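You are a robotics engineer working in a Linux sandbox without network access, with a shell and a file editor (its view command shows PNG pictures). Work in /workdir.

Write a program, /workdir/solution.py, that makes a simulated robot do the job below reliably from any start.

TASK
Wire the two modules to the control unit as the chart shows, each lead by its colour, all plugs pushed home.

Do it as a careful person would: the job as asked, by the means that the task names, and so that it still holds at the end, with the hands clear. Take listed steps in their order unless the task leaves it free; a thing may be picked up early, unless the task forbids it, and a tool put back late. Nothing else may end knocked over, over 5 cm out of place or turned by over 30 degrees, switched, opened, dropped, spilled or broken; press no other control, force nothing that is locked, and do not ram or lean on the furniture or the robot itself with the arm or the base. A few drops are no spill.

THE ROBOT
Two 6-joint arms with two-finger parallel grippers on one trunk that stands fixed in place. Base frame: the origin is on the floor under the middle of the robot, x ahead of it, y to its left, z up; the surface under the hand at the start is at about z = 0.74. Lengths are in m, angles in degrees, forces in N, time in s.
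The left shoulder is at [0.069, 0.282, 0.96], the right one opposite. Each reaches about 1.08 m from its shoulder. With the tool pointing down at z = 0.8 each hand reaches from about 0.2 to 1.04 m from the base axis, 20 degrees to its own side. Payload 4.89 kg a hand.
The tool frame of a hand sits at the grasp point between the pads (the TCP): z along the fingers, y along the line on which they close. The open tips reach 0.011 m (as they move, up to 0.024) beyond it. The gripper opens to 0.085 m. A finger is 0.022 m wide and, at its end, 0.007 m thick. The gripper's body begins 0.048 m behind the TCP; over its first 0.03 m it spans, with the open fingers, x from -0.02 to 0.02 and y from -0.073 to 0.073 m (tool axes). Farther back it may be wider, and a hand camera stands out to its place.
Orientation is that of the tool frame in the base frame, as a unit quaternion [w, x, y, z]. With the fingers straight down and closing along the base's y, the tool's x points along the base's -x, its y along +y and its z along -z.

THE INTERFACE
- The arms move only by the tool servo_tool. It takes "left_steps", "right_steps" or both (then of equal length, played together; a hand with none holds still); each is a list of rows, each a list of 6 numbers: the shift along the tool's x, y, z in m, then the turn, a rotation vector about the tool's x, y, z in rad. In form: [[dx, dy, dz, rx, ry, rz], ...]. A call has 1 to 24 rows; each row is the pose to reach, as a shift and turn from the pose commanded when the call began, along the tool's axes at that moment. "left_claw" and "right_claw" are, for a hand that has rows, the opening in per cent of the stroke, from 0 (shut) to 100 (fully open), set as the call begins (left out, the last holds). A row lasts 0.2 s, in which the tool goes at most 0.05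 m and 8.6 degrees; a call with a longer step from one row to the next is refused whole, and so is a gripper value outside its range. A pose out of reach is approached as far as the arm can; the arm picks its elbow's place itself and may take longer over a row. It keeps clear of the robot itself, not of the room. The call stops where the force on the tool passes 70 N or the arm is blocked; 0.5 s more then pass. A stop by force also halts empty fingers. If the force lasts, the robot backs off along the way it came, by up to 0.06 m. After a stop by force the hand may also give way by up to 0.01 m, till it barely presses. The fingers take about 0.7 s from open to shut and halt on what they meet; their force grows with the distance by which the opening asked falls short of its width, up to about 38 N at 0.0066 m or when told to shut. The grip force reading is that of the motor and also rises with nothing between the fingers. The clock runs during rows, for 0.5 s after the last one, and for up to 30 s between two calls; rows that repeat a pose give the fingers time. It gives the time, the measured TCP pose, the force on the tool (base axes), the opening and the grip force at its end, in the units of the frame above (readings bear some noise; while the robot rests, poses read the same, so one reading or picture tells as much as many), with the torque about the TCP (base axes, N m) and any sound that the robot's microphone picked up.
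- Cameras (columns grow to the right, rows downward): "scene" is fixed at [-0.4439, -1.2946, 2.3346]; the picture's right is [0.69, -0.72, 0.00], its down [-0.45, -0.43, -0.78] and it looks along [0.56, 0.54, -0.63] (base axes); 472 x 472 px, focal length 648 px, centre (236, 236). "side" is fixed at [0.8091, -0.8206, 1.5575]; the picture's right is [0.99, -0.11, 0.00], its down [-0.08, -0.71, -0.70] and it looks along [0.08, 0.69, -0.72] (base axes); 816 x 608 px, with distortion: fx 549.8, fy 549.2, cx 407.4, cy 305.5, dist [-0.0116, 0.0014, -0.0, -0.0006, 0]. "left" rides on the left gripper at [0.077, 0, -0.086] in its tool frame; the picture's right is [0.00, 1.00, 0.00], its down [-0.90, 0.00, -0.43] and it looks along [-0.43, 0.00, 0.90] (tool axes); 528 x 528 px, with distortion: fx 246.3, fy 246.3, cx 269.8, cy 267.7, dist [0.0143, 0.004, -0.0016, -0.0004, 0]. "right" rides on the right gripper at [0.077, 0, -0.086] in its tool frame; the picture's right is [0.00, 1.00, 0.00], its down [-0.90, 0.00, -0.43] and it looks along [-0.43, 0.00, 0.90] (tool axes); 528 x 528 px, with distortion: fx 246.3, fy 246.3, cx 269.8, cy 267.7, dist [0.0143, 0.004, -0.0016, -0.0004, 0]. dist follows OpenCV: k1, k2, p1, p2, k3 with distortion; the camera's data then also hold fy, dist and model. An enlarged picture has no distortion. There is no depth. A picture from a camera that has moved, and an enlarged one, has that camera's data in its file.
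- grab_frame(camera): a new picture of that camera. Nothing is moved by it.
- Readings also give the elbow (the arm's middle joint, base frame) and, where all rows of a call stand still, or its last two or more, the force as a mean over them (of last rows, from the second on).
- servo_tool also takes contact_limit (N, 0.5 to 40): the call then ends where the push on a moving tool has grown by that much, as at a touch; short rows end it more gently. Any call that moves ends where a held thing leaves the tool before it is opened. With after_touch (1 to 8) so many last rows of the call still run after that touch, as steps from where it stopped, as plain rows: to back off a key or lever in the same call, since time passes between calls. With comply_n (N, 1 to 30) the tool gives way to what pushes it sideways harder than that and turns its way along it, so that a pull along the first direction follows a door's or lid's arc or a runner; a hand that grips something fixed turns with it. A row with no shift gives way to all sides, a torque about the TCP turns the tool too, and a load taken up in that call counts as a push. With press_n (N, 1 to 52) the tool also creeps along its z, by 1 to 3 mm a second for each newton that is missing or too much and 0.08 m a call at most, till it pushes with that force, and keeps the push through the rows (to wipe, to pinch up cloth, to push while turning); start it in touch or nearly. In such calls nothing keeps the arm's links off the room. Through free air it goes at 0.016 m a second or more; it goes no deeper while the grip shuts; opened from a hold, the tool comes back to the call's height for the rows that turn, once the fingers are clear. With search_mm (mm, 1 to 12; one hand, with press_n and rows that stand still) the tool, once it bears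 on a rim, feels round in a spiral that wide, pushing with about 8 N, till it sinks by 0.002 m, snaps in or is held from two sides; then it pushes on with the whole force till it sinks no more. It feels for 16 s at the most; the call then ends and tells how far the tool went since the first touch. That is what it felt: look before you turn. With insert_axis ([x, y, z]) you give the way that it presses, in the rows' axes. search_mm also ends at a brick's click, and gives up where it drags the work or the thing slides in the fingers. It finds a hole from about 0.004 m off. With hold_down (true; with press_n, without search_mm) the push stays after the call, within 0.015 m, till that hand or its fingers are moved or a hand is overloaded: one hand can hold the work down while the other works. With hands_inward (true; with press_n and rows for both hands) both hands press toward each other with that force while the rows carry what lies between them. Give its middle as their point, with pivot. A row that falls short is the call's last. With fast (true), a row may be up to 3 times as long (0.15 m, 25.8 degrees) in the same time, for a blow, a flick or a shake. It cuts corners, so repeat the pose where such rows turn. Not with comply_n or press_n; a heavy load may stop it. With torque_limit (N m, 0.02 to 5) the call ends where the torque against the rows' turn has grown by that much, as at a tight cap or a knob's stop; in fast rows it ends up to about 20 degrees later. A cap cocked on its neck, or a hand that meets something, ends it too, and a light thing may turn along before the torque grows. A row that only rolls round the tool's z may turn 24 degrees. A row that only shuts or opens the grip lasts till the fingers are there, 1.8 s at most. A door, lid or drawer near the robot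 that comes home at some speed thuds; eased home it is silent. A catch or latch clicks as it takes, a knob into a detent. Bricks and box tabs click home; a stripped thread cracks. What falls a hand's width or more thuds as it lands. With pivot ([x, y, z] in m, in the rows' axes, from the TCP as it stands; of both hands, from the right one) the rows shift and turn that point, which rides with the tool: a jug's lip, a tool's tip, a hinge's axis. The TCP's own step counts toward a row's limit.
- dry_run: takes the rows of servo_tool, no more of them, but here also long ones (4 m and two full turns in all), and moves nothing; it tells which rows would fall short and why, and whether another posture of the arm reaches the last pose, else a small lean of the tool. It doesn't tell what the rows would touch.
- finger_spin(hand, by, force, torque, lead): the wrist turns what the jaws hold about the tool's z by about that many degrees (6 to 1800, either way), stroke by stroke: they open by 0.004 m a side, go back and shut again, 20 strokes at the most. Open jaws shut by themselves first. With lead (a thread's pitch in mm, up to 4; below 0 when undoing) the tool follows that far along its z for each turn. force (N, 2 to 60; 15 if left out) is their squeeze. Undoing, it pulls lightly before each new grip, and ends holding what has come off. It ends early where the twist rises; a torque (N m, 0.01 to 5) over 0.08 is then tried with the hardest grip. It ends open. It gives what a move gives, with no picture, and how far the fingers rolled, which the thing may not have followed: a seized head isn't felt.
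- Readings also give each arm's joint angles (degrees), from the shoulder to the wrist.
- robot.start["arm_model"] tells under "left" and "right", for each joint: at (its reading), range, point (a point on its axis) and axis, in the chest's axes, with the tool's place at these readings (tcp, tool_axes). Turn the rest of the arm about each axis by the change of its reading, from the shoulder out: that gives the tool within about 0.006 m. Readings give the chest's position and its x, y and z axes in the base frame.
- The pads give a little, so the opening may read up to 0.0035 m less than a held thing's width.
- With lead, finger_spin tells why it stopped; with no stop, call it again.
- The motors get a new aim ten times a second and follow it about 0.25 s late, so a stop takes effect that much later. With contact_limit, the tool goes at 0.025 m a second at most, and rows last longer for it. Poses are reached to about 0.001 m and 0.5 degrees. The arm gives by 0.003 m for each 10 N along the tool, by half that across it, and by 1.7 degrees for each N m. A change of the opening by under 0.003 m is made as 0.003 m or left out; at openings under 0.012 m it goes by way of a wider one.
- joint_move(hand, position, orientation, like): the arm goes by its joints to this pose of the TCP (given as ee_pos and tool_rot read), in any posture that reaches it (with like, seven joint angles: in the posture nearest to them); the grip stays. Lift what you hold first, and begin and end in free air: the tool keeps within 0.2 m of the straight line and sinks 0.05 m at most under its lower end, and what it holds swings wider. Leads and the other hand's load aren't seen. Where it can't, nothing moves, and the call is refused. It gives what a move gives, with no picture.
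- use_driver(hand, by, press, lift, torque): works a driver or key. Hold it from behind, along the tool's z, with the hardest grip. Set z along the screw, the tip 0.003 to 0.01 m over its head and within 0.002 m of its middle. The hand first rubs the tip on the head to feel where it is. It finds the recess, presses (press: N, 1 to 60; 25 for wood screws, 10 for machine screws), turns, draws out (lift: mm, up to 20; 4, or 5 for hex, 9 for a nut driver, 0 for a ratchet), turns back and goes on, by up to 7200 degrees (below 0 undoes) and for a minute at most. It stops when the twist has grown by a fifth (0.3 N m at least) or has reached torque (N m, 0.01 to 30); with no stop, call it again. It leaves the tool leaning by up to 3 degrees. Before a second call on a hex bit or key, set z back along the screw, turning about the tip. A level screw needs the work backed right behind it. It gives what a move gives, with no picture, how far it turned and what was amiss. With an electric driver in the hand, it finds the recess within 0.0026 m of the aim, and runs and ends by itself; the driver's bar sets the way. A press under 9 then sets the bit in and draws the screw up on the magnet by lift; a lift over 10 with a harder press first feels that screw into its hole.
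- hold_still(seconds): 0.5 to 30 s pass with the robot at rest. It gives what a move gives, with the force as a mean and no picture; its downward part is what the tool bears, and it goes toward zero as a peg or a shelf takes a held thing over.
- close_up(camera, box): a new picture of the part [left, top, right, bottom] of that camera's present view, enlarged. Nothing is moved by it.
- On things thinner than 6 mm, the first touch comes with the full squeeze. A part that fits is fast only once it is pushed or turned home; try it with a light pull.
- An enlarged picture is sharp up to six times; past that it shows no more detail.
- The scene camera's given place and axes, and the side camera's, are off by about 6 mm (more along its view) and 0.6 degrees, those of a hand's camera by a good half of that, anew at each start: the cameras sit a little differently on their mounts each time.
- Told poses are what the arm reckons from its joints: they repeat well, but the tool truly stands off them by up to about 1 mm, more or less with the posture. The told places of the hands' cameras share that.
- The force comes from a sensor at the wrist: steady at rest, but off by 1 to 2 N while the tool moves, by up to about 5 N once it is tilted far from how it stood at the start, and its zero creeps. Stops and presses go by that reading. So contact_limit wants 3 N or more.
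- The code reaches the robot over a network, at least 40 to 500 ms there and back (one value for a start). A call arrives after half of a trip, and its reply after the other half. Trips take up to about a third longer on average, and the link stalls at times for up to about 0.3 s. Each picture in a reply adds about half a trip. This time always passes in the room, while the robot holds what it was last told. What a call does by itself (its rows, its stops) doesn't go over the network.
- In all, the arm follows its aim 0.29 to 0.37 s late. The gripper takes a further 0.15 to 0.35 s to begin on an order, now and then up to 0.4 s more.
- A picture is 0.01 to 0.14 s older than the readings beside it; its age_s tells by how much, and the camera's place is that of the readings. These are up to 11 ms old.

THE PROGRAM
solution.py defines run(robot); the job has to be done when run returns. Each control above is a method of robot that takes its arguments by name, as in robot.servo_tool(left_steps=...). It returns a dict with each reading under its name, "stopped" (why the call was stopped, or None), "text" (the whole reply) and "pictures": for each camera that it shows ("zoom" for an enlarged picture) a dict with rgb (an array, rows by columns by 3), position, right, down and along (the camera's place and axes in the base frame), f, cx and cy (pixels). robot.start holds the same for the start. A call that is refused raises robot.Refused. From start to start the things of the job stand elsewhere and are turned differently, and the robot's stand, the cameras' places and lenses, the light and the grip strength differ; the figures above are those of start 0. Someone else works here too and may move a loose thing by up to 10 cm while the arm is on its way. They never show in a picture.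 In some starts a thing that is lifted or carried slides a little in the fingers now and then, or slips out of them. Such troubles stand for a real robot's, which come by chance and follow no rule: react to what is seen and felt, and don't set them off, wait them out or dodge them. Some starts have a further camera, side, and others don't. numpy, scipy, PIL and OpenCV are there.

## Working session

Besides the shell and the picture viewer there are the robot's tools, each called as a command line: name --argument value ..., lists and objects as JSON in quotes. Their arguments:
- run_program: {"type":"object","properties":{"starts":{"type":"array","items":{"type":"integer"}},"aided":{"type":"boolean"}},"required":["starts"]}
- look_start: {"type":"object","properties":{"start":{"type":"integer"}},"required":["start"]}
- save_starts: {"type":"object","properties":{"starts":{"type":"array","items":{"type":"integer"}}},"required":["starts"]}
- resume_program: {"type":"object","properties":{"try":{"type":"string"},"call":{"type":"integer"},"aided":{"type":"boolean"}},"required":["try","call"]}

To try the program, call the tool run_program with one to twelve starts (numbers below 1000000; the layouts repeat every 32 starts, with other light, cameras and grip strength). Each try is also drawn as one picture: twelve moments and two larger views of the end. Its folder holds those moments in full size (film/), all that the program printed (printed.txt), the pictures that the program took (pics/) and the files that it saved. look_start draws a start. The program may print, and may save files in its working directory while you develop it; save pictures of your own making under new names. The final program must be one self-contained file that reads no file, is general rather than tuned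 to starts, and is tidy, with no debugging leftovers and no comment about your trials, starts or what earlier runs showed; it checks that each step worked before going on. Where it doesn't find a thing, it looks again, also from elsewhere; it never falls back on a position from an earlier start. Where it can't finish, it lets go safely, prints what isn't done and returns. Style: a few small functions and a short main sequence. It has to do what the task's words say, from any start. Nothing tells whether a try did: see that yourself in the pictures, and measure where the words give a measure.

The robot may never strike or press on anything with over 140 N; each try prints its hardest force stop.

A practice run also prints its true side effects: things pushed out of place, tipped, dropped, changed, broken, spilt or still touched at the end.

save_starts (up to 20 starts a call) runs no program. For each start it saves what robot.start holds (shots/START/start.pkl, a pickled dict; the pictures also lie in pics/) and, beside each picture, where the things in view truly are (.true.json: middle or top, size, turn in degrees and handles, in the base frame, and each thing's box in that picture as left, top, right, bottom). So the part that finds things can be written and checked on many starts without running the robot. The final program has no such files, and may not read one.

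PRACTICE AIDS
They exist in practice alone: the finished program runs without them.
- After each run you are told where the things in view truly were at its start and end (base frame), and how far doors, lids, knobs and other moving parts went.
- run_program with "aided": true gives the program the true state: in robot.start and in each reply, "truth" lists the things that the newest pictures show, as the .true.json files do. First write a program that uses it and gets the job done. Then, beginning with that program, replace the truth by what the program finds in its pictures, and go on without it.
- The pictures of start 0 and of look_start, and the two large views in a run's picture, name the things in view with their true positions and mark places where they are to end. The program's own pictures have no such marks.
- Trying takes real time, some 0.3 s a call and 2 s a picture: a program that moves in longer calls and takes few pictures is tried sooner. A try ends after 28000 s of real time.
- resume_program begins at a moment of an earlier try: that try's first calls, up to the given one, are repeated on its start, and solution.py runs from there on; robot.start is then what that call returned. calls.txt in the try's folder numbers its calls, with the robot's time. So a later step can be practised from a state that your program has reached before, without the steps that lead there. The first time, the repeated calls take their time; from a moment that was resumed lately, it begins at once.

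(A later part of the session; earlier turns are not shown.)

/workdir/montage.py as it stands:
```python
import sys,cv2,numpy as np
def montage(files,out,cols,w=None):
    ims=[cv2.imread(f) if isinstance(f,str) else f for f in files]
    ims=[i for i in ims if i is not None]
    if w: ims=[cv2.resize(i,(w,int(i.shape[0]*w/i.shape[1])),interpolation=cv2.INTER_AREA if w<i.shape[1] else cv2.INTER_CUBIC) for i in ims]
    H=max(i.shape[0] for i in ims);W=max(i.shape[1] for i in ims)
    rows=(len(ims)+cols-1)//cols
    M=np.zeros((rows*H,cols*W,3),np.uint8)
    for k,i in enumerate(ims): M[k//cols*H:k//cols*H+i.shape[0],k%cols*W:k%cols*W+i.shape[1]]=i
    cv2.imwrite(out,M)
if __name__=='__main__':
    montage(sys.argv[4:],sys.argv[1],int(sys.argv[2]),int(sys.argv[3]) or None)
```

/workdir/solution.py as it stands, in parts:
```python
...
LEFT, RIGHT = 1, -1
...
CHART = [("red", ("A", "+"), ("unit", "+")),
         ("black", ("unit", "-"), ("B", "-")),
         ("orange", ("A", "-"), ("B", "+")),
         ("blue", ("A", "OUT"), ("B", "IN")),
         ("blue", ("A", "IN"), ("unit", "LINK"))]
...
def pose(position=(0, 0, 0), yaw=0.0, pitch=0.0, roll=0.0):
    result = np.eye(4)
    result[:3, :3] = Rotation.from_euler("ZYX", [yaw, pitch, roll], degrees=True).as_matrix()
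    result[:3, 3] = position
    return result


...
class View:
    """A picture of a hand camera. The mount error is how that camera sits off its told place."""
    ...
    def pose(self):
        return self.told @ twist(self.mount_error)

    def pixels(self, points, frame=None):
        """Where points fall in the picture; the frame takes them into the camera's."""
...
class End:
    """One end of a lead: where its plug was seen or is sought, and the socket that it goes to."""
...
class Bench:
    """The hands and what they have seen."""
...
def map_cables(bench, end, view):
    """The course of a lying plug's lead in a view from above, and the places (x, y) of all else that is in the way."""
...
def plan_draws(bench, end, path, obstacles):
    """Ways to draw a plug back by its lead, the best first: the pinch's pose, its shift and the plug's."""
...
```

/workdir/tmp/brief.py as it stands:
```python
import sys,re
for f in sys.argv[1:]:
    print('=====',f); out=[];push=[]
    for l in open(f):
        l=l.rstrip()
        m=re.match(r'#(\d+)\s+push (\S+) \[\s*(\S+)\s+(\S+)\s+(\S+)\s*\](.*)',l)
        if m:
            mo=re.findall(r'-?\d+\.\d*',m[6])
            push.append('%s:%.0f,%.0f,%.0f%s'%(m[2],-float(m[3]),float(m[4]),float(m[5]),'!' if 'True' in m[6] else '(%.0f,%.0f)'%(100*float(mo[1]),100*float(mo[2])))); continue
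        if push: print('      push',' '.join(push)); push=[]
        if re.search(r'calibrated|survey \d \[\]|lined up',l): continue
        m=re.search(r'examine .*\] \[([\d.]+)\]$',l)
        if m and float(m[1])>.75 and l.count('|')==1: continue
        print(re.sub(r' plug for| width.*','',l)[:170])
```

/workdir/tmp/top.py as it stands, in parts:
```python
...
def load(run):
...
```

run_program --starts '[72,76,75,73,79,70,74,64,66,71,77,78]' --aided true

```text
start 72: the program ran to its end; ended at 876 s after 442 calls; force stops 0; side effects: none; picture: runs/015_start72/film.png
truly, at the start (base frame, m): red lead middle [0.914, 0.331, 0.744]; red plug middle [0.812, 0.333, 0.748], turned 109.0 degrees; red plug middle [0.835, 0.267, 0.748], turned 109.0 degrees; blue lead middle [0.774, -0.074, 0.743]; blue plug middle [0.764, 0.212, 0.748], turned 2.0 degrees; blue plug middle [0.782, -0.36, 0.748], turned -178.0 degrees; black lead middle [0.897, -0.512, 0.744]; black plug middle [0.802, -0.474, 0.748], turned 88.0 degrees; black plug middle [0.8, -0.544, 0.748], turned 88.0 degrees; blue lead middle [0.662, -0.166, 0.743]; blue plug middle [0.691, 0.119, 0.748], turned -6.0 degrees; blue plug middle [0.633, -0.451, 0.748], turned 174.0 degrees; orange lead middle [0.717, -0.096, 0.743]; orange plug middle [0.727, 0.188, 0.748], turned -2.0 degrees; orange plug middle [0.708, -0.381, 0.748], turned 178.0 degrees
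truly, at the end (base frame, m): red lead middle [0.746, 0.021, 0.765]; red plug middle [0.835, -0.044, 0.783], turned -92.0 degrees; red plug middle [0.838, 0.085, 0.783], turned -87.0 degrees; blue lead middle [0.7, 0.026, 0.758]; blue plug middle [0.835, 0.175, 0.783], turned -87.0 degrees; blue plug middle [0.836, -0.094, 0.783], turned -91.0 degrees; black lead middle [0.751, -0.252, 0.768]; black plug middle [0.822, -0.369, 0.783], turned -99.0 degrees; black plug middle [0.833, -0.145, 0.783], turned -88.0 degrees; blue lead middle [0.73, -0.076, 0.763]; blue plug middle [0.837, 0.129, 0.783], turned -86.0 degrees; blue plug middle [0.839, -0.236, 0.783], turned -96.0 degrees; orange lead middle [0.734, -0.144, 0.768]; orange plug middle [0.84, 0.04, 0.783], turned -87.0 degrees; orange plug middle [0.827, -0.325, 0.783], turned -96.0 degrees
 #442 real time 22:51:08 1892 {servo_tool: 1756, grab_frame: 33, close_up: 53}

start 76: the program ran to its end; ended at 1342 s after 616 calls; force stops 0; side effects: none; picture: runs/015_start76/film.png
truly, at the start (base frame, m): red lead middle [1.007, 0.431, 0.744]; red plug middle [0.934, 0.502, 0.748], turned 66.0 degrees; red plug middle [0.906, 0.438, 0.748], turned 66.0 degrees; blue lead middle [0.723, -0.043, 0.744]; blue plug middle [0.814, 0.225, 0.748], turned -27.0 degrees; blue plug middle [0.675, -0.323, 0.748], turned 171.0 degrees; black lead middle [0.865, -0.329, 0.744]; black plug middle [0.765, -0.347, 0.748], turned 121.0 degrees; black plug middle [0.801, -0.408, 0.748], turned 121.0 degrees; blue lead middle [0.681, 0.068, 0.743]; blue plug middle [0.676, 0.355, 0.748], turned 3.0 degrees; blue plug middle [0.669, -0.218, 0.748], turned 175.0 degrees; orange lead middle [0.771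, 0.06, 0.743]; orange plug middle [0.753, 0.34, 0.748], turned -6.0 degrees; orange plug middle [0.801, -0.221, 0.748], turned -178.0 degrees
truly, at the end (base frame, m): red lead middle [0.762, 0.162, 0.767]; red plug middle [0.855, 0.1, 0.783], turned -91.0 degrees; red plug middle [0.851, 0.23, 0.782], turned -85.0 degrees; blue lead middle [0.721, 0.081, 0.761]; blue plug middle [0.85, 0.275, 0.783], turned -85.0 degrees; blue plug middle [0.824, -0.105, 0.783], turned -89.0 degrees; black lead middle [0.771, -0.117, 0.773]; black plug middle [0.827, -0.239, 0.783], turned -90.0 degrees; black plug middle [0.855, -0.001, 0.783], turned -88.0 degrees; blue lead middle [0.715, 0.188, 0.763]; blue plug middle [0.847, 0.32, 0.783], turned -86.0 degrees; blue plug middle [0.857, 0.05, 0.783], turned -90.0 degrees; orange lead middle [0.641, 0.171, 0.68]; orange plug middle [0.854, 0.185, 0.783], turned -86.0 degrees; orange plug middle [0.612, 0.172, 0.457], turned 38.0 degrees
the left hand was caught on its way
the left hand was caught on its way
the left hand was caught on its way
the left hand was caught on its way
the left hand was caught on its way
Not done: the orange plug for B + isn't home. #616 real time 22:50:46 2647 {servo_tool: 2428, grab_frame: 93, close_up: 67}

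start 75: the program ran to its end; ended at 1015 s after 574 calls; force stops 0; side effects: none; picture: runs/015_start75/film.png
truly, at the start (base frame, m): red lead middle [1.035, 0.38, 0.744]; red plug middle [0.946, 0.428, 0.748], turned 82.0 degrees; red plug middle [0.936, 0.359, 0.748], turned 82.0 degrees; blue lead middle [0.812, -0.017, 0.743]; blue plug middle [0.812, 0.27, 0.748], turned 0.0 degrees; blue plug middle [0.81, -0.303, 0.748], turned 180.0 degrees; black lead middle [1.007, -0.409, 0.744]; black plug middle [0.908, -0.383, 0.748], turned 96.0 degrees; black plug middle [0.915, -0.453, 0.748], turned 96.0 degrees; blue lead middle [0.67, 0.041, 0.743]; blue plug middle [0.681, 0.328, 0.748], turned -2.0 degrees; blue plug middle [0.659, -0.245, 0.748], turned 178.0 degrees; orange lead middle [0.76, 0.019, 0.743]; orange plug middle [0.76, 0.304, 0.748], turned 0.0 degrees; orange plug middle [0.762, -0.265, 0.748], turned -180.0 degrees; second string module middle [0.941, -0.222, 0.786], turned -93.0 degrees
truly, at the end (base frame, m): red lead middle [0.759, 0.118, 0.766]; red plug middle [0.856, 0.05, 0.783], turned -91.0 degrees; red plug middle [0.841, 0.194, 0.783], turned -86.0 degrees; blue lead middle [0.817, -0.017, 0.743]; blue plug middle [0.812, 0.27, 0.748], turned 0.0 degrees; blue plug middle [0.81, -0.303, 0.748], turned 179.0 degrees; black lead middle [0.764, -0.156, 0.769]; black plug middle [0.821, -0.28, 0.782], turned -103.0 degrees; black plug middle [0.855, -0.051, 0.783], turned -89.0 degrees; blue lead middle [0.722, 0.043, 0.758]; blue plug middle [0.84, 0.238, 0.782], turned -84.0 degrees; blue plug middle [0.831, -0.149, 0.783], turned -93.0 degrees; orange lead middle [0.724, -0.042, 0.757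]; orange plug middle [0.844, 0.149, 0.783], turned -87.0 degrees; orange plug middle [0.825, -0.238, 0.783], turned -94.0 degrees
the black plug for B - isn't in its socket
the left arm fell short of its goal
the left arm fell short of its goal
Not done: the black plug for B - isn't home.
Not done: the blue plug for A IN isn't home.
Not done: the blue plug for unit LINK isn't home. #574 real time 22:50:24 1621 {servo_tool: 1414, grab_frame: 54, close_up: 81}

start 73: the program ran to its end; ended at 778 s after 407 calls; force stops 0; side effects: none; picture: runs/015_start73/film.png
truly, at the start (base frame, m): red lead middle [1.018, 0.529, 0.744]; red plug middle [0.917, 0.535, 0.748], turned 106.0 degrees; red plug middle [0.936, 0.468, 0.748], turned 106.0 degrees; blue lead middle [0.743, 0.049, 0.743]; blue plug middle [0.791, 0.332, 0.748], turned -10.0 degrees; blue plug middle [0.694, -0.233, 0.748], turned 170.0 degrees; black lead middle [0.875, -0.378, 0.744]; black plug middle [0.811, -0.299, 0.748], turned 59.0 degrees; black plug middle [0.775, -0.359, 0.748], turned 59.0 degrees; blue lead middle [0.751, 0.249, 0.743]; blue plug middle [0.821, 0.527, 0.748], turned -14.0 degrees; blue plug middle [0.682, -0.028, 0.748], turned 166.0 degrees; orange lead middle [0.758, -0.034, 0.743]; orange plug middle [0.808, 0.246, 0.748], turned -10.0 degrees; orange plug middle [0.71, -0.315, 0.748], turned 170.0 degrees
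truly, at the end (base frame, m): red lead middle [0.75, 0.216, 0.764]; red plug middle [0.843, 0.145, 0.783], turned -85.0 degrees; red plug middle [0.831, 0.298, 0.783], turned -89.0 degrees; blue lead middle [0.736, 0.138, 0.761]; blue plug middle [0.833, 0.343, 0.783], turned -90.0 degrees; blue plug middle [0.856, -0.05, 0.783], turned -90.0 degrees; black lead middle [0.779, -0.072, 0.769]; black plug middle [0.854, -0.185, 0.783], turned -92.0 degrees; black plug middle [0.853, 0.044, 0.783], turned -82.0 degrees; blue lead middle [0.71, 0.234, 0.758]; blue plug middle [0.834, 0.388, 0.783], turned -91.0 degrees; blue plug middle [0.85, 0.095, 0.783], turned -84.0 degrees; orange lead middle [0.736, 0.055, 0.757]; orange plug middle [0.83, 0.253, 0.783], turned -91.0 degrees; orange plug middle [0.855, -0.14, 0.783], turned -90.0 degrees
 #407 real time 22:51:05 1506 {servo_tool: 1356, grab_frame: 28, close_up: 65}

start 79: the program ran to its end; ended at 728 s after 393 calls; force stops 0; side effects: none; picture: runs/015_start79/film.png
truly, at the start (base frame, m): red lead middle [0.912, 0.481, 0.744]; red plug middle [0.812, 0.461, 0.748], turned 121.0 degrees; red plug middle [0.848, 0.401, 0.748], turned 121.0 degrees; blue lead middle [0.79, 0.077, 0.743]; blue plug middle [0.767, 0.362, 0.748], turned 4.0 degrees; blue plug middle [0.811, -0.209, 0.748], turned -176.0 degrees; black lead middle [1.022, -0.455, 0.744]; black plug middle [0.94, -0.394, 0.748], turned 73.0 degrees; black plug middle [0.92, -0.461, 0.748], turned 73.0 degrees; blue lead middle [0.67, 0.016, 0.743]; blue plug middle [0.665, 0.303, 0.748], turned 1.0 degrees; blue plug middle [0.675, -0.27, 0.748], turned -179.0 degrees; orange lead middle [0.762, -0.079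, 0.743]; orange plug middle [0.763, 0.206, 0.748], turned 0.0 degrees; orange plug middle [0.764, -0.363, 0.748], turned -180.0 degrees
truly, at the end (base frame, m): red lead middle [0.741, 0.117, 0.766]; red plug middle [0.84, 0.05, 0.783], turned -90.0 degrees; red plug middle [0.819, 0.195, 0.782], turned -88.0 degrees; blue lead middle [0.728, 0.04, 0.759]; blue plug middle [0.821, 0.24, 0.783], turned -89.0 degrees; blue plug middle [0.856, -0.15, 0.783], turned -91.0 degrees; black lead middle [0.776, -0.169, 0.769]; black plug middle [0.854, -0.284, 0.783], turned -93.0 degrees; black plug middle [0.843, -0.051, 0.783], turned -87.0 degrees; blue lead middle [0.697, 0.136, 0.758]; blue plug middle [0.821, 0.285, 0.783], turned -89.0 degrees; blue plug middle [0.843, -0.001, 0.783], turned -89.0 degrees; orange lead middle [0.729, -0.047, 0.76]; orange plug middle [0.82, 0.15, 0.783], turned -89.0 degrees; orange plug middle [0.855, -0.24, 0.783], turned -90.0 degrees
 #393 real time 22:50:24 1355 {servo_tool: 1213, grab_frame: 23, close_up: 60}

start 70: the program ran to its end; ended at 827 s after 408 calls; force stops 0; side effects: none; picture: runs/015_start70/film.png
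truly, at the start (base frame, m): red lead middle [0.959, 0.412, 0.744]; red plug middle [0.877, 0.472, 0.748], turned 73.0 degrees; red plug middle [0.857, 0.405, 0.748], turned 73.0 degrees; blue lead middle [0.761, 0.115, 0.743]; blue plug middle [0.717, 0.395, 0.748], turned 8.0 degrees; blue plug middle [0.817, -0.163, 0.748], turned -174.0 degrees; black lead middle [1.004, -0.466, 0.744]; black plug middle [0.943, -0.384, 0.748], turned 56.0 degrees; black plug middle [0.905, -0.442, 0.748], turned 56.0 degrees; blue lead middle [0.747, -0.011, 0.744]; blue plug middle [0.709, 0.273, 0.748], turned 8.0 degrees; blue plug middle [0.787, -0.295, 0.748], turned -172.0 degrees; orange lead middle [0.778, -0.107, 0.744]; orange plug middle [0.823, 0.173, 0.748], turned -14.0 degrees; orange plug middle [0.754, -0.391, 0.748], turned 173.0 degrees
truly, at the end (base frame, m): red lead middle [0.752, 0.114, 0.767]; red plug middle [0.855, 0.05, 0.783], turned -91.0 degrees; red plug middle [0.829, 0.188, 0.783], turned -91.0 degrees; blue lead middle [0.726, 0.049, 0.758]; blue plug middle [0.833, 0.234, 0.783], turned -92.0 degrees; blue plug middle [0.856, -0.136, 0.783], turned -94.0 degrees; black lead middle [0.772, -0.157, 0.769]; black plug middle [0.845, -0.27, 0.783], turned -96.0 degrees; black plug middle [0.855, -0.051, 0.783], turned -89.0 degrees; blue lead middle [0.713, 0.125, 0.759]; blue plug middle [0.835, 0.278, 0.783], turned -92.0 degrees; blue plug middle [0.856, 0.0, 0.783], turned -90.0 degrees; orange lead middle [0.723, -0.042, 0.759]; orange plug middle [0.827, 0.144, 0.783], turned -92.0 degrees; orange plug middle [0.848, -0.226, 0.783], turned -94.0 degrees
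stopped in row 3 (right hand): the held thing left the tool; the commanded pose is now the measured one
the blue plug for B IN slipped out #408 real time 22:50:24 1552 {servo_tool: 1395, grab_frame: 27, close_up: 70}

start 74: the program ran to its end; ended at 721 s after 406 calls; force stops 0; side effects: none; picture: runs/015_start74/film.png
truly, at the start (base frame, m): red lead middle [0.925, 0.386, 0.744]; red plug middle [0.828, 0.413, 0.748], turned 94.0 degrees; red plug middle [0.832, 0.344, 0.748], turned 94.0 degrees; blue lead middle [0.769, -0.01, 0.743]; blue plug middle [0.741, 0.275, 0.748], turned 5.0 degrees; blue plug middle [0.796, -0.295, 0.748], turned -175.0 degrees; black lead middle [0.859, -0.529, 0.744]; black plug middle [0.805, -0.443, 0.748], turned 53.0 degrees; black plug middle [0.762, -0.499, 0.748], turned 53.0 degrees; blue lead middle [0.694, -0.003, 0.743]; blue plug middle [0.683, 0.283, 0.748], turned 2.0 degrees; blue plug middle [0.706, -0.29, 0.748], turned -178.0 degrees; orange lead middle [0.723, -0.129, 0.744]; orange plug middle [0.785, 0.148, 0.748], turned -19.0 degrees; orange plug middle [0.682, -0.411, 0.748], turned 172.0 degrees; first string module middle [0.955, 0.166, 0.786], turned -82.0 degrees
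truly, at the end (base frame, m): red lead middle [0.745, 0.055, 0.766]; red plug middle [0.823, -0.018, 0.783], turned -88.0 degrees; red plug middle [0.844, 0.127, 0.783], turned -82.0 degrees; blue lead middle [0.722, -0.024, 0.758]; blue plug middle [0.84, 0.172, 0.783], turned -82.0 degrees; blue plug middle [0.838, -0.207, 0.783], turned -91.0 degrees; black lead middle [0.755, -0.231, 0.769]; black plug middle [0.834, -0.341, 0.783], turned -93.0 degrees; black plug middle [0.828, -0.119, 0.783], turned -86.0 degrees; blue lead middle [0.695, 0.068, 0.758]; blue plug middle [0.834, 0.217, 0.783], turned -82.0 degrees; blue plug middle [0.827, -0.068, 0.783], turned -88.0 degrees; orange lead middle [0.728, -0.108, 0.762]; orange plug middle [0.85, 0.083, 0.783], turned -82.0 degrees; orange plug middle [0.835, -0.297, 0.783], turned -91.0 degrees
the fingers didn't close squarely on the red plug for A + #406 real time 22:50:42 1314 {servo_tool: 1172, grab_frame: 25, close_up: 58}

start 64: the program ran to its end; ended at 766 s after 424 calls; force stops 0; side effects: none; picture: runs/015_start64/film.png
truly, at the start (base frame, m): red lead middle [0.912, 0.479, 0.744]; red plug middle [0.811, 0.463, 0.748], turned 119.0 degrees; red plug middle [0.846, 0.402, 0.748], turned 119.0 degrees; blue lead middle [0.81, 0.064, 0.743]; blue plug middle [0.79, 0.349, 0.748], turned 2.0 degrees; blue plug middle [0.847, -0.22, 0.748], turned -170.0 degrees; black lead middle [0.97, -0.521, 0.744]; black plug middle [0.917, -0.434, 0.748], turned 52.0 degrees; black plug middle [0.873, -0.489, 0.748], turned 52.0 degrees; blue lead middle [0.71, 0.032, 0.743]; blue plug middle [0.751, 0.316, 0.748], turned -10.0 degrees; blue plug middle [0.671, -0.252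, 0.748], turned 172.0 degrees; orange lead middle [0.794, -0.091, 0.743]; orange plug middle [0.761, 0.191, 0.748], turned 3.0 degrees; orange plug middle [0.84, -0.372, 0.748], turned -170.0 degrees
truly, at the end (base frame, m): red lead middle [0.745, 0.112, 0.767]; red plug middle [0.855, 0.05, 0.783], turned -90.0 degrees; red plug middle [0.811, 0.195, 0.783], turned -87.0 degrees; blue lead middle [0.722, 0.038, 0.758]; blue plug middle [0.811, 0.24, 0.783], turned -87.0 degrees; blue plug middle [0.856, -0.15, 0.783], turned -90.0 degrees; black lead middle [0.782, -0.167, 0.77]; black plug middle [0.854, -0.284, 0.783], turned -93.0 degrees; black plug middle [0.855, -0.051, 0.783], turned -88.0 degrees; blue lead middle [0.703, 0.122, 0.758]; blue plug middle [0.809, 0.285, 0.783], turned -88.0 degrees; blue plug middle [0.856, 0.0, 0.783], turned -89.0 degrees; orange lead middle [0.726, -0.051, 0.759]; orange plug middle [0.812, 0.15, 0.783], turned -88.0 degrees; orange plug middle [0.855, -0.24, 0.783], turned -90.0 degrees
 #424 real time 22:50:22 1496 {servo_tool: 1356, grab_frame: 27, close_up: 56}

start 66: the program ran to its end; ended at 810 s after 405 calls; force stops 0; side effects: none; picture: runs/015_start66/film.png
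truly, at the start (base frame, m): red lead middle [0.989, 0.462, 0.744]; red plug middle [0.919, 0.535, 0.748], turned 63.0 degrees; red plug middle [0.888, 0.472, 0.748], turned 63.0 degrees; blue lead middle [0.764, 0.189, 0.744]; blue plug middle [0.76, 0.475, 0.748], turned 2.0 degrees; blue plug middle [0.779, -0.097, 0.748], turned -171.0 degrees; black lead middle [1.034, -0.4, 0.744]; black plug middle [0.97, -0.32, 0.748], turned 59.0 degrees; black plug middle [0.934, -0.38, 0.748], turned 59.0 degrees; blue lead middle [0.664, 0.102, 0.743]; blue plug middle [0.68, 0.388, 0.748], turned -3.0 degrees; blue plug middle [0.649, -0.184, 0.748], turned 177.0 degrees; orange lead middle [0.772, 0.012, 0.743]; orange plug middle [0.816, 0.294, 0.748], turned -8.0 degrees; orange plug middle [0.729, -0.27, 0.748], turned 171.0 degrees
truly, at the end (base frame, m): red lead middle [0.796, 0.228, 0.769]; red plug middle [0.856, 0.15, 0.783], turned -90.0 degrees; red plug middle [0.844, 0.29, 0.783], turned -86.0 degrees; blue lead middle [0.719, 0.131, 0.757]; blue plug middle [0.842, 0.335, 0.783], turned -86.0 degrees; blue plug middle [0.807, -0.052, 0.783], turned -85.0 degrees; black lead middle [0.766, -0.065, 0.772]; black plug middle [0.817, -0.186, 0.783], turned -87.0 degrees; black plug middle [0.855, 0.049, 0.783], turned -89.0 degrees; blue lead middle [0.712, 0.233, 0.759]; blue plug middle [0.839, 0.38, 0.783], turned -85.0 degrees; blue plug middle [0.857, 0.1, 0.783], turned -90.0 degrees; orange lead middle [0.722, 0.047, 0.759]; orange plug middle [0.847, 0.245, 0.783], turned -84.0 degrees; orange plug middle [0.813, -0.142, 0.784], turned -85.0 degrees
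 #405 real time 22:51:07 1474 {servo_tool: 1330, grab_frame: 24, close_up: 67}

start 71: the program ran to its end; ended at 860 s after 422 calls; force stops 0; side effects: none; picture: runs/015_start71/film.png
truly, at the start (base frame, m): red lead middle [0.887, 0.407, 0.744]; red plug middle [0.802, 0.462, 0.748], turned 77.0 degrees; red plug middle [0.786, 0.394, 0.748], turned 77.0 degrees; blue lead middle [0.747, -0.075, 0.743]; blue plug middle [0.796, 0.207, 0.748], turned -10.0 degrees; blue plug middle [0.696, -0.357, 0.748], turned 170.0 degrees; black lead middle [0.963, -0.356, 0.744]; black plug middle [0.861, -0.36, 0.748], turned 113.0 degrees; black plug middle [0.888, -0.425, 0.748], turned 113.0 degrees; blue lead middle [0.679, 0.122, 0.744]; blue plug middle [0.657, 0.408, 0.748], turned 4.0 degrees; blue plug middle [0.72, -0.16, 0.748], turned -166.0 degrees; orange lead middle [0.699, 0.039, 0.743]; orange plug middle [0.734, 0.32, 0.748], turned -7.0 degrees; orange plug middle [0.665, -0.242, 0.748], turned 177.0 degrees; second string module middle [0.97, -0.218, 0.787], turned -90.0 degrees
truly, at the end (base frame, m): red lead middle [0.767, 0.119, 0.764]; red plug middle [0.855, 0.041, 0.783], turned -93.0 degrees; red plug middle [0.855, 0.195, 0.783], turned -90.0 degrees; blue lead middle [0.747, 0.038, 0.76]; blue plug middle [0.856, 0.239, 0.783], turned -89.0 degrees; blue plug middle [0.856, -0.15, 0.783], turned -90.0 degrees; black lead middle [0.805, -0.182, 0.773]; black plug middle [0.854, -0.285, 0.783], turned -91.0 degrees; black plug middle [0.852, -0.061, 0.783], turned -88.0 degrees; blue lead middle [0.722, 0.139, 0.759]; blue plug middle [0.856, 0.284, 0.783], turned -90.0 degrees; blue plug middle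 [0.855, -0.009, 0.783], turned -92.0 degrees; orange lead middle [0.746, -0.036, 0.758]; orange plug middle [0.855, 0.15, 0.783], turned -90.0 degrees; orange plug middle [0.855, -0.24, 0.783], turned -90.0 degrees
 #422 real time 22:50:47 1475 {servo_tool: 1325, grab_frame: 27, close_up: 68}

start 77: the program ran to its end; ended at 897 s after 409 calls; force stops 0; side effects: none; picture: runs/015_start77/film.png
truly, at the start (base frame, m): red lead middle [0.984, 0.437, 0.744]; red plug middle [0.885, 0.415, 0.748], turned 123.0 degrees; red plug middle [0.923, 0.356, 0.748], turned 123.0 degrees; blue lead middle [0.821, -0.01, 0.743]; blue plug middle [0.837, 0.276, 0.748], turned -3.0 degrees; blue plug middle [0.803, -0.296, 0.748], turned 177.0 degrees; black lead middle [0.909, -0.426, 0.744]; black plug middle [0.812, -0.396, 0.748], turned 93.0 degrees; black plug middle [0.816, -0.466, 0.748], turned 93.0 degrees; blue lead middle [0.781, 0.091, 0.743]; blue plug middle [0.771, 0.377, 0.748], turned 3.0 degrees; blue plug middle [0.774, -0.196, 0.748], turned 175.0 degrees; orange lead middle [0.709, 0.024, 0.743]; orange plug middle [0.744, 0.307, 0.748], turned -7.0 degrees; orange plug middle [0.677, -0.259, 0.748], turned 173.0 degrees
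truly, at the end (base frame, m): red lead middle [0.762, 0.125, 0.765]; red plug middle [0.854, 0.062, 0.783], turned -93.0 degrees; red plug middle [0.852, 0.188, 0.782], turned -86.0 degrees; blue lead middle [0.734, 0.037, 0.762]; blue plug middle [0.853, 0.234, 0.783], turned -88.0 degrees; blue plug middle [0.849, -0.135, 0.783], turned -94.0 degrees; black lead middle [0.769, -0.149, 0.771]; black plug middle [0.836, -0.269, 0.783], turned -97.0 degrees; black plug middle [0.849, -0.039, 0.783], turned -91.0 degrees; blue lead middle [0.716, 0.137, 0.758]; blue plug middle [0.852, 0.279, 0.783], turned -88.0 degrees; blue plug middle [0.853, 0.011, 0.783], turned -92.0 degrees; orange lead middle [0.732, -0.028, 0.762]; orange plug middle [0.854, 0.144, 0.782], turned -88.0 degrees; orange plug middle [0.84, -0.225, 0.783], turned -94.0 degrees
 #409 real time 22:50:46 1589 {servo_tool: 1425, grab_frame: 30, close_up: 79}

start 78: the program ran to its end; ended at 801 s after 408 calls; force stops 0; side effects: none; picture: runs/015_start78/film.png
truly, at the start (base frame, m): red lead middle [0.936, 0.391, 0.744]; red plug middle [0.846, 0.437, 0.748], turned 83.0 degrees; red plug middle [0.837, 0.367, 0.748], turned 83.0 degrees; blue lead middle [0.779, 0.067, 0.743]; blue plug middle [0.762, 0.352, 0.748], turned 3.0 degrees; blue plug middle [0.794, -0.22, 0.748], turned -177.0 degrees; black lead middle [1.026, -0.385, 0.744]; black plug middle [0.928, -0.413, 0.748], turned 126.0 degrees; black plug middle [0.969, -0.469, 0.748], turned 126.0 degrees; blue lead middle [0.682, 0.024, 0.743]; blue plug middle [0.687, 0.311, 0.748], turned 1.0 degrees; blue plug middle [0.677, -0.262, 0.748], turned 179.0 degrees; orange lead middle [0.736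, -0.05, 0.743]; orange plug middle [0.679, 0.229, 0.748], turned 13.0 degrees; orange plug middle [0.795, -0.328, 0.748], turned -168.0 degrees; second string module middle [0.942, -0.219, 0.786], turned -100.0 degrees
truly, at the end (base frame, m): red lead middle [0.723, 0.12, 0.764]; red plug middle [0.811, 0.054, 0.783], turned -92.0 degrees; red plug middle [0.815, 0.189, 0.783], turned -83.0 degrees; blue lead middle [0.709, 0.043, 0.759]; blue plug middle [0.813, 0.234, 0.783], turned -84.0 degrees; blue plug middle [0.842, -0.134, 0.783], turned -99.0 degrees; black lead middle [0.734, -0.153, 0.768]; black plug middle [0.816, -0.265, 0.783], turned -103.0 degrees; black plug middle [0.808, -0.047, 0.783], turned -89.0 degrees; blue lead middle [0.672, 0.137, 0.759]; blue plug middle [0.808, 0.279, 0.783], turned -84.0 degrees; blue plug middle [0.811, 0.005, 0.783], turned -92.0 degrees; orange lead middle [0.704, -0.035, 0.759]; orange plug middle [0.82, 0.145, 0.783], turned -84.0 degrees; orange plug middle [0.825, -0.222, 0.783], turned -100.0 degrees
 #408 real time 22:51:05 1450 {servo_tool: 1299, grab_frame: 28, close_up: 65}
```

```bash
cd /workdir; grep -n "HOOK" -A40 runs/015_start72/log.txt | grep -v "push\|box \|is_home" | cut -c1-220 | head -24; echo; grep "HOOK" -A60 runs/015_start76/log.txt | grep -v "push\|box \|is_home" | cut -c1-220 | head -50
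```

```text
153:#309 == HOOK overhang 0.12
154-#311 survey 1 [] {orange: [([710.7 -379.3 745.9|-70 -0 4], 1.0)]}
155-#313   examine orange plug for B + [710.4 -378.7 748.3|-70 -1 0] [0.97]
156-#315   examine orange plug for B + [710.2 -378.0 749.2|-70 1 0] [0.95]
157-#317   gripped right 0.0166 off [0.0 -0.1 -0.2|-0 0 -0] [-0.5  1.   0.6] yaw 0 tilt 15 tips 1.6
158-#320 == connect orange plug for B + 0
159-#343 survey 10 [orange plug for B +] {}
160-#354   pull_in orange plug for B + [624.0 40.1 743.0|179 0 0] 0.14 0.0035 [573.5 41.2 600.2|180 45 180]
161-#364 survey 3 [] {orange: [([653.3 -51.4 748.0|-46 -3 -0], 0.64)]}
162-#367   examine orange plug for B + [651.9 -50.5 748.0|-45 0 0] [0.22] [655.4 -43.9 751.9|-46 -4 48] 0.91 <-0.1 -0.2 0.3 tilt 93>
163-#367   cables {blue: 141, red: 0, orange: 0, black: 0}
164-#372    STOP left stopped in row 6 (left hand): the force on the tool changed  [-1.  -0.3  1.9]
165-#374   pinched 0.0035 [-0.3 0.5 -4.1|0 0 -0]
166-#377   draw_out orange plug for B + [611.0 -3.7 740.0|-48 0 0] [0.036 0.114] [0.673 0.065]
167-#380 survey 1 [] {orange: [([669.6 57.1 750.2|-83 -2 -2], 0.87)]}
168-#383   examine orange plug for B + [668.0 58.4 752.4|-84 -2 -2] [0.83]
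169-#383   cables {blue: 53, red: 0, orange: 0, black: 23}
170-#389   pinched 0.0038 [0.1 -0.2 0.4|0 -0 -0]
171-#392   draw_out orange plug for B + [641.6 174.1 740.0|-76 0 0] [0.054 0.107] [0.674 0.171]
172-#395 survey 1 [] {orange: [([701.5 107.8 750.2|-90 -0 -9], 0.77)]}
173-#398   examine orange plug for B + [704.0 107.8 748.4|-85 1 -3] [0.21] [702.5 109.2 750.8|-90 -0 -22] 0.95 <0.2 -0.5 0.0 tilt 90>
174-#401   examine orange plug for B + [702.8 106.8 749.0|-80 1 4] [0.26] [702.3 109.6 751.3|-90 0 -22] 0.94 <0.6 -0.1 -0.4 tilt 90>
175-#403   gripped right 0.0166 off [0.1 -0.2 -0.3|-0 0 0] [0.9 0.1 1.1] yaw 0 tilt 15 tips 7.3
177-#409   hold [-0.2 -0.7 -1.7|-0 0 -0] 0.67 true <0.1 -0.8 -3.5 tilt 91> width 0.0166

#340 == HOOK overhang 0.22
#342 survey 1 [] {orange: [([729.1 -266.4 747.8|-85 2 1], 0.97)]}
#344   examine orange plug for B + [729.6 -265.7 748.6|-86 -0 -0] [0.97]
#346   examine orange plug for B + [729.7 -265.5 749.4|-86 1 -0] [0.95]
#348   gripped right 0.0166 off [-0.2 -0.2 -0.7|0 -0 -0] [0.7 1.9 0.7] yaw 0 tilt 15 tips 2.2
#351 == connect orange plug for B + 0
#375 survey 10 [orange plug for B +] {}
#384   pull_in orange plug for B + [622.0 136.6 743.0|-167 0 0] 0.14 0.0033 [570.4 131.3 600.0|180 45 180]
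#385    STOP left stopped in row 9 (left hand): the force on the tool changed  [ 0.2  2.4 -0.4]
#385    CAUGHT left [ 0.2  2.4 -0.4] 8 18
the left hand was caught on its way
#387 == connect orange plug for B + 1
#409 survey 10 [orange plug for B +] {}
#418   pull_in orange plug for B + [622.0 122.6 743.0|-164 0 0] 0.14 0.003 [570.9 116.5 600.7|180 45 -180]
#419    STOP left stopped in row 9 (left hand): the force on the tool changed  [1.  2.7 0. ]
#419    CAUGHT left [1.  2.7 0. ] 8 18
the left hand was caught on its way
#421 == connect orange plug for B + 2
#443 survey 10 [orange plug for B +] {}
#452   pull_in orange plug for B + [622.0 114.1 743.0|-158 0 0] 0.14 0.0033 [571.0 104.4 600.5|-180 45 -180]
#453    STOP left stopped in row 8 (left hand): the force on the tool changed  [ 0.6  2.4 -0.6]
#453    CAUGHT left [ 0.6  2.4 -0.6] 7 18
the left hand was caught on its way
#455 == connect orange plug for B + 3
#456    HEARD heard: thud
#477 survey 10 [orange plug for B +] {}
#488   pull_in orange plug for B + [622.0 198.1 743.0|177 0 0] 0.14 0.0033 [571.5 199.1 600.5|-180 45 -180]
#489    STOP left stopped in row 8 (left hand): the force on the tool changed  [ 1.   2.3 -0.3]
#489    CAUGHT left [ 1.   2.3 -0.3] 8 18
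the left hand was caught on its way
#491 == connect blue plug for A IN 0
#492    HEARD heard: thud
#493 == connect blue plug for A OUT 0
#495 == connect red plug for A + 0
#497 == connect orange plug for A - 0
#499 == connect red plug for unit + 0
#502 == connect blue plug for unit LINK 0
#505 == connect black plug for unit - 0
#507 == connect blue plug for B IN 0
#509 == connect orange plug for B + 0
#531 survey 10 [orange plug for B +] {}
#540   pull_in orange plug for B + [622.0 176.2 743.0|-179 0 0] 0.14 0.0033 [571.5 175.7 600.8|180 45 180]
#541    STOP left stopped in row 8 (left hand): the force on the tool changed  [ 0.4  2.7 -0.4]
#541    CAUGHT left [ 0.4  2.7 -0.4] 8 18
the left hand was caught on its way
```

```bash
cd /workdir; python3 tmp/brief.py runs/015_start75/log.txt | grep -v "box \|is_home\|hold \|push" | sed -n '14,200p' | cut -c1-170 | head -75
```

```text
#72   cables {blue: 0, red: 0, orange: 3, black: 0}
#75   examine red A + [717.5 289.1 748.5|88 -1 -1] [0.28] [714.4 283.7 761.6|88 -0 154] 0.94 <-0.7 0.3 0.9 tilt 90>
#77   gripped left 0.022 off [-0.5 -0.1 -0.1|-0 -0 0] [0.7 0.2 0.5] yaw 0 tilt 15 tips 15.2
the fingers didn't close squarely on the red A +
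#79    STOP left stopped in row 2 (left hand): the force on the tool changed  [0.3 0.1 0.2]
#82 == connect red A + 1
#91   gripped left 0.0168 off [-0.3 -0.1 -0.3|-0 0 -0] [-0.2 -0.4 -0.1] yaw 0 tilt 15 tips 7.3
#105 == choose_outer_plug black unit - 0
#107 == connect black unit - 0
#109 make_ready black unit - [914.6 -452.8 748.0|-174 0 0] turn 186
#115   gripped right 0.0168 off [-0.2 0.2 -0.7|0 -0 0] [ 0.4 -0.4  0.9] yaw 180 tilt 15 tips 2.2
#115   lay black unit - [756.0 -419.4 748.0|80 0 0] cost 0.0
#128   gripped right 0.0168 off [0.1 0.0 -0.3|0 0 0] [0.  0.8 0.9] yaw 0 tilt 15 tips 1.8
#144 == connect black B - 0
#149 make_ready black B - [680.7 -267.0 748.0|-97 0 0] turn 97
#151   examine black B - [680.7 -266.5 747.2|-98 -0 1] [0.71] [680.9 -266.6 746.9|-98 -0 5] 0.76 <-0.6 0.1 1.1 tilt 90>
#155   gripped right 0.03 off [-0.5 0.3 -0.0|-0 -0 -0] [-0.7 -1.4  1.1] yaw 90 tilt 30 tips 7.8
#155   lay black B - [716.0 -297.0 748.0|-45 0 0] cost 0.063
#164   examine black B - [725.1 -285.3 748.3|-78 -0 3] [0.29] [725.9 -283.0 751.3|-79 5 19] 0.74 <-1.0 0.5 0.5 tilt 84>
#166   examine black B - [724.6 -284.5 749.5|-78 0 3] [0.35] [725.9 -282.8 752.0|-79 5 18] 0.76 <-0.8 0.3 -0.1 tilt 84>
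#168   gripped right 0.0172 off [-0.4 -0.4 -0.3|0 0 0] [ 0.5 -0.5  0.9] yaw 0 tilt 15 tips 6.8
#184 == connect orange A - 0
#192   gripped left 0.0168 off [0.0 0.7 -0.1|0 -0 0] [ 0.7  0.1 -0.4] yaw 0 tilt 15 tips 1.5
#207 == take_first_blue_lead blue A OUT 0
#212   blue order blue A OUT blue B IN False [0, 0, 0, 0] [0.011, 0.056, 0.014, 0.014]
#226   gripped left 0.0168 off [0.3 -0.1 0.1|-0 0 -0] [-0.2 -0.6  0. ] yaw 0 tilt 15 tips 1.4
#234   gripped right 0.0168 off [-0.4 -0.1 0.1|0 0 0] [ 0.5 -0.7  0.2] yaw 0 tilt 15 tips 1.5
#237    STOP left stopped in row 6 (left hand): the force on the tool changed  [-0.1 -2.1 -1.3]
#237   taut True slack 0.0028 went 0.0093 [-0.1 -2.1 -1.3] [ 0.1  2.  -1. ]
#238 == give_slack blue A OUT 0
#239 == connect blue B IN 0
#253 == connect blue A OUT 0
#271 == take_both_ends blue A IN 0
#278 make_ready blue A IN [812.4 268.0 748.0|89 0 0] turn 89
#283    STOP left stopped in row 2 (left hand): the force on the tool changed  [-0.8  0.3  0.2]
#285   gripped left 0.0 off [-6.7 0.1 -27.3|-0 0 0] [-0.8  0.6 -0.2] yaw -90 tilt 15 tips 38.2
the fingers didn't close squarely on the blue A IN
#290 == take_both_ends blue A IN 1
#296 make_ready blue A IN [811.7 268.3 748.0|89 0 0] turn 89
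#301    STOP left stopped in row 2 (left hand): the force on the tool changed  [-2.4  1.2  0.8]
#303   gripped left 0.0 off [-7.5 -0.5 -27.0|-0 -0 -0] [-0.4  0.9  0.2] yaw -90 tilt 15 tips 38.1
the fingers didn't close squarely on the blue A IN
#308 == connect blue unit LINK 0
#310 make_ready blue unit LINK [810.5 -301.7 748.0|-91 0 0] turn 91
#315    STOP right stopped in row 2 (right hand): the force on the tool changed [-0.5 -1.6  0.9]
#317   gripped right 0.0 off [-17.6 -0.5 -30.1|0 -0 -0] [-0.1 -1.5  0.7] yaw 90 tilt 30 tips 42.3
the fingers didn't close squarely on the blue unit LINK
#322 == connect blue unit LINK 1
#324 make_ready blue unit LINK [810.8 -301.8 748.0|-90 0 0] turn 90
#329    STOP right stopped in row 2 (right hand): the force on the tool changed [-0.1 -1.4  0. ]
#331   gripped right 0.0 off [-16.9 0.1 -29.9|-0 0 -0] [-0.3 -1.4 -0.2] yaw 90 tilt 30 tips 41.8
the fingers didn't close squarely on the blue unit LINK
#335 == connect blue unit LINK 2
#337 make_ready blue unit LINK [810.0 -301.9 748.0|-90 0 0] turn 90
#342    STOP right stopped in row 2 (right hand): the force on the tool changed [-0.1 -1.8  0.7]
#344   gripped right 0.0 off [-17.4 0.4 -29.7|0 -0 -0] [-0.9 -1.5  0.1] yaw 90 tilt 30 tips 41.8
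the fingers didn't close squarely on the blue unit LINK
#348 == connect blue unit LINK 3
#350 make_ready blue unit LINK [810.5 -301.7 748.0|-91 0 0] turn 91
#355    STOP right stopped in row 2 (right hand): the force on the tool changed [-0.6 -1.6  1.1]
#357   gripped right 0.0 off [-16.5 0.0 -28.5|0 -0 0] [-0.5 -1.9  0.7] yaw 90 tilt 30 tips 40.5
the fingers didn't close squarely on the blue unit LINK
#361 == connect blue A IN 0
#363 make_ready blue A IN [812.1 268.2 748.0|90 0 0] turn 90
#368    STOP left stopped in row 3 (left hand): the force on the tool changed  [-0.5  0.3  0.7]
#370   gripped left 0.0 off [-6.3 0.8 -24.2|0 0 -0] [-0.5  0.7  0.3] yaw -90 tilt 15 tips 35.1
the fingers didn't close squarely on the blue A IN
#376 == connect blue A IN 1
#378 make_ready blue A IN [812.4 268.3 748.0|89 0 0] turn 89
#383    STOP left stopped in row 3 (left hand): the force on the tool changed  [-1.   0.9 -0.2]
#385   gripped left 0.0 off [-6.5 -0.2 -24.2|0 0 -0] [-1.   0.7 -0.5] yaw -90 tilt 15 tips 35.2
the fingers didn't close squarely on the blue A IN
#390 == connect blue A IN 2
#392 make_ready blue A IN [812.3 268.2 748.0|90 0 0] turn 90
#397    STOP left stopped in row 3 (left hand): the force on the tool changed  [-0.8  0.8  2.1]
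```

```bash
cd /workdir; cat > tmp/drawkept.py <<'E'
import sys,pickle;sys.path.insert(0,'/workdir');sys.path.insert(0,'/workdir/tmp')
from solution import *
from montage import montage
def test(f,name,homes):
    (v,colour,p,boxes,edge),tr=pickle.load(open(f,'rb')); v=View(v['lens'],v['error'],v['gripper'])
    b=Bench.__new__(Bench); b.boxes=boxes; b.edge=edge; b.leads=[]
    for c,l,r in CHART:
        ends=End(c,LEFT,*l),End(c,RIGHT,*r); ends[0].other,ends[1].other=ends[1],ends[0]; b.leads.append(ends)
    b.ends=[e for l in b.leads for e in l]
    for e,h in zip(b.ends,homes): e.home=h=='1'
    end=[e for e in b.ends if str(e)==name][0]; end.pose=p
    path,obs=map_cables(b,end,v); plans=plan_draws(b,end,path,obs); print(len(path),len(obs),len(plans))
    im=np.ascontiguousarray(cv2.resize(v.rgb.astype(np.uint8),None,fx=2,fy=2)[...,::-1])
    def P(p): return tuple(int(a) for a in 2*v.pixels(np.array([*p[:2],0.746])))
    for o in obs: cv2.circle(im,P(o),0,(255,0,255),-1)
    for p in path: cv2.circle(im,P(p),2,(0,255,0),-1)
    for cable,shift,ps in plans[:1]:
        cv2.arrowedLine(im,P(cable[:2,3]),P(cable[:2,3]+shift),(0,255,255),2); cv2.circle(im,P(end.pose[:2,3]+ps),12,(0,255,255),2)
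    return im[:760]
montage([test(*eval(a)) for a in sys.argv[1:]],'/workdir/tmp/m.png',2,900)
E
ls runs/015_*/kept/draw* | tr '\n' ' '; python3 tmp/drawkept.py "('runs/015_start75/kept/draw_290.pkl','blue plug for A IN','1111101100')" "('runs/015_start75/kept/draw_322.pkl','blue plug for unit LINK','1111101100')"
```

```text
runs/015_start72/kept/draw_370.pkl runs/015_start72/kept/draw_386.pkl runs/015_start73/kept/draw_355.pkl runs/015_start75/kept/draw_290.pkl runs/015_start75/kept/draw_308.pkl runs/015_start75/kept/draw_322.pkl runs/015_start75/kept/draw_335.pkl runs/015_start75/kept/draw_348.pkl runs/015_start75/kept/draw_361.pkl runs/015_start75/kept/draw_376.pkl runs/015_start75/kept/draw_390.pkl runs/015_start75/kept/draw_404.pkl runs/015_start75/kept/draw_418.pkl runs/015_start75/kept/draw_456.pkl runs/015_start75/kept/draw_470.pkl runs/015_start75/kept/draw_484.pkl runs/015_start75/kept/draw_507.pkl runs/015_start75/kept/draw_520.pkl runs/015_start75/kept/draw_533.pkl 29 11749 833
29 11661 833
```

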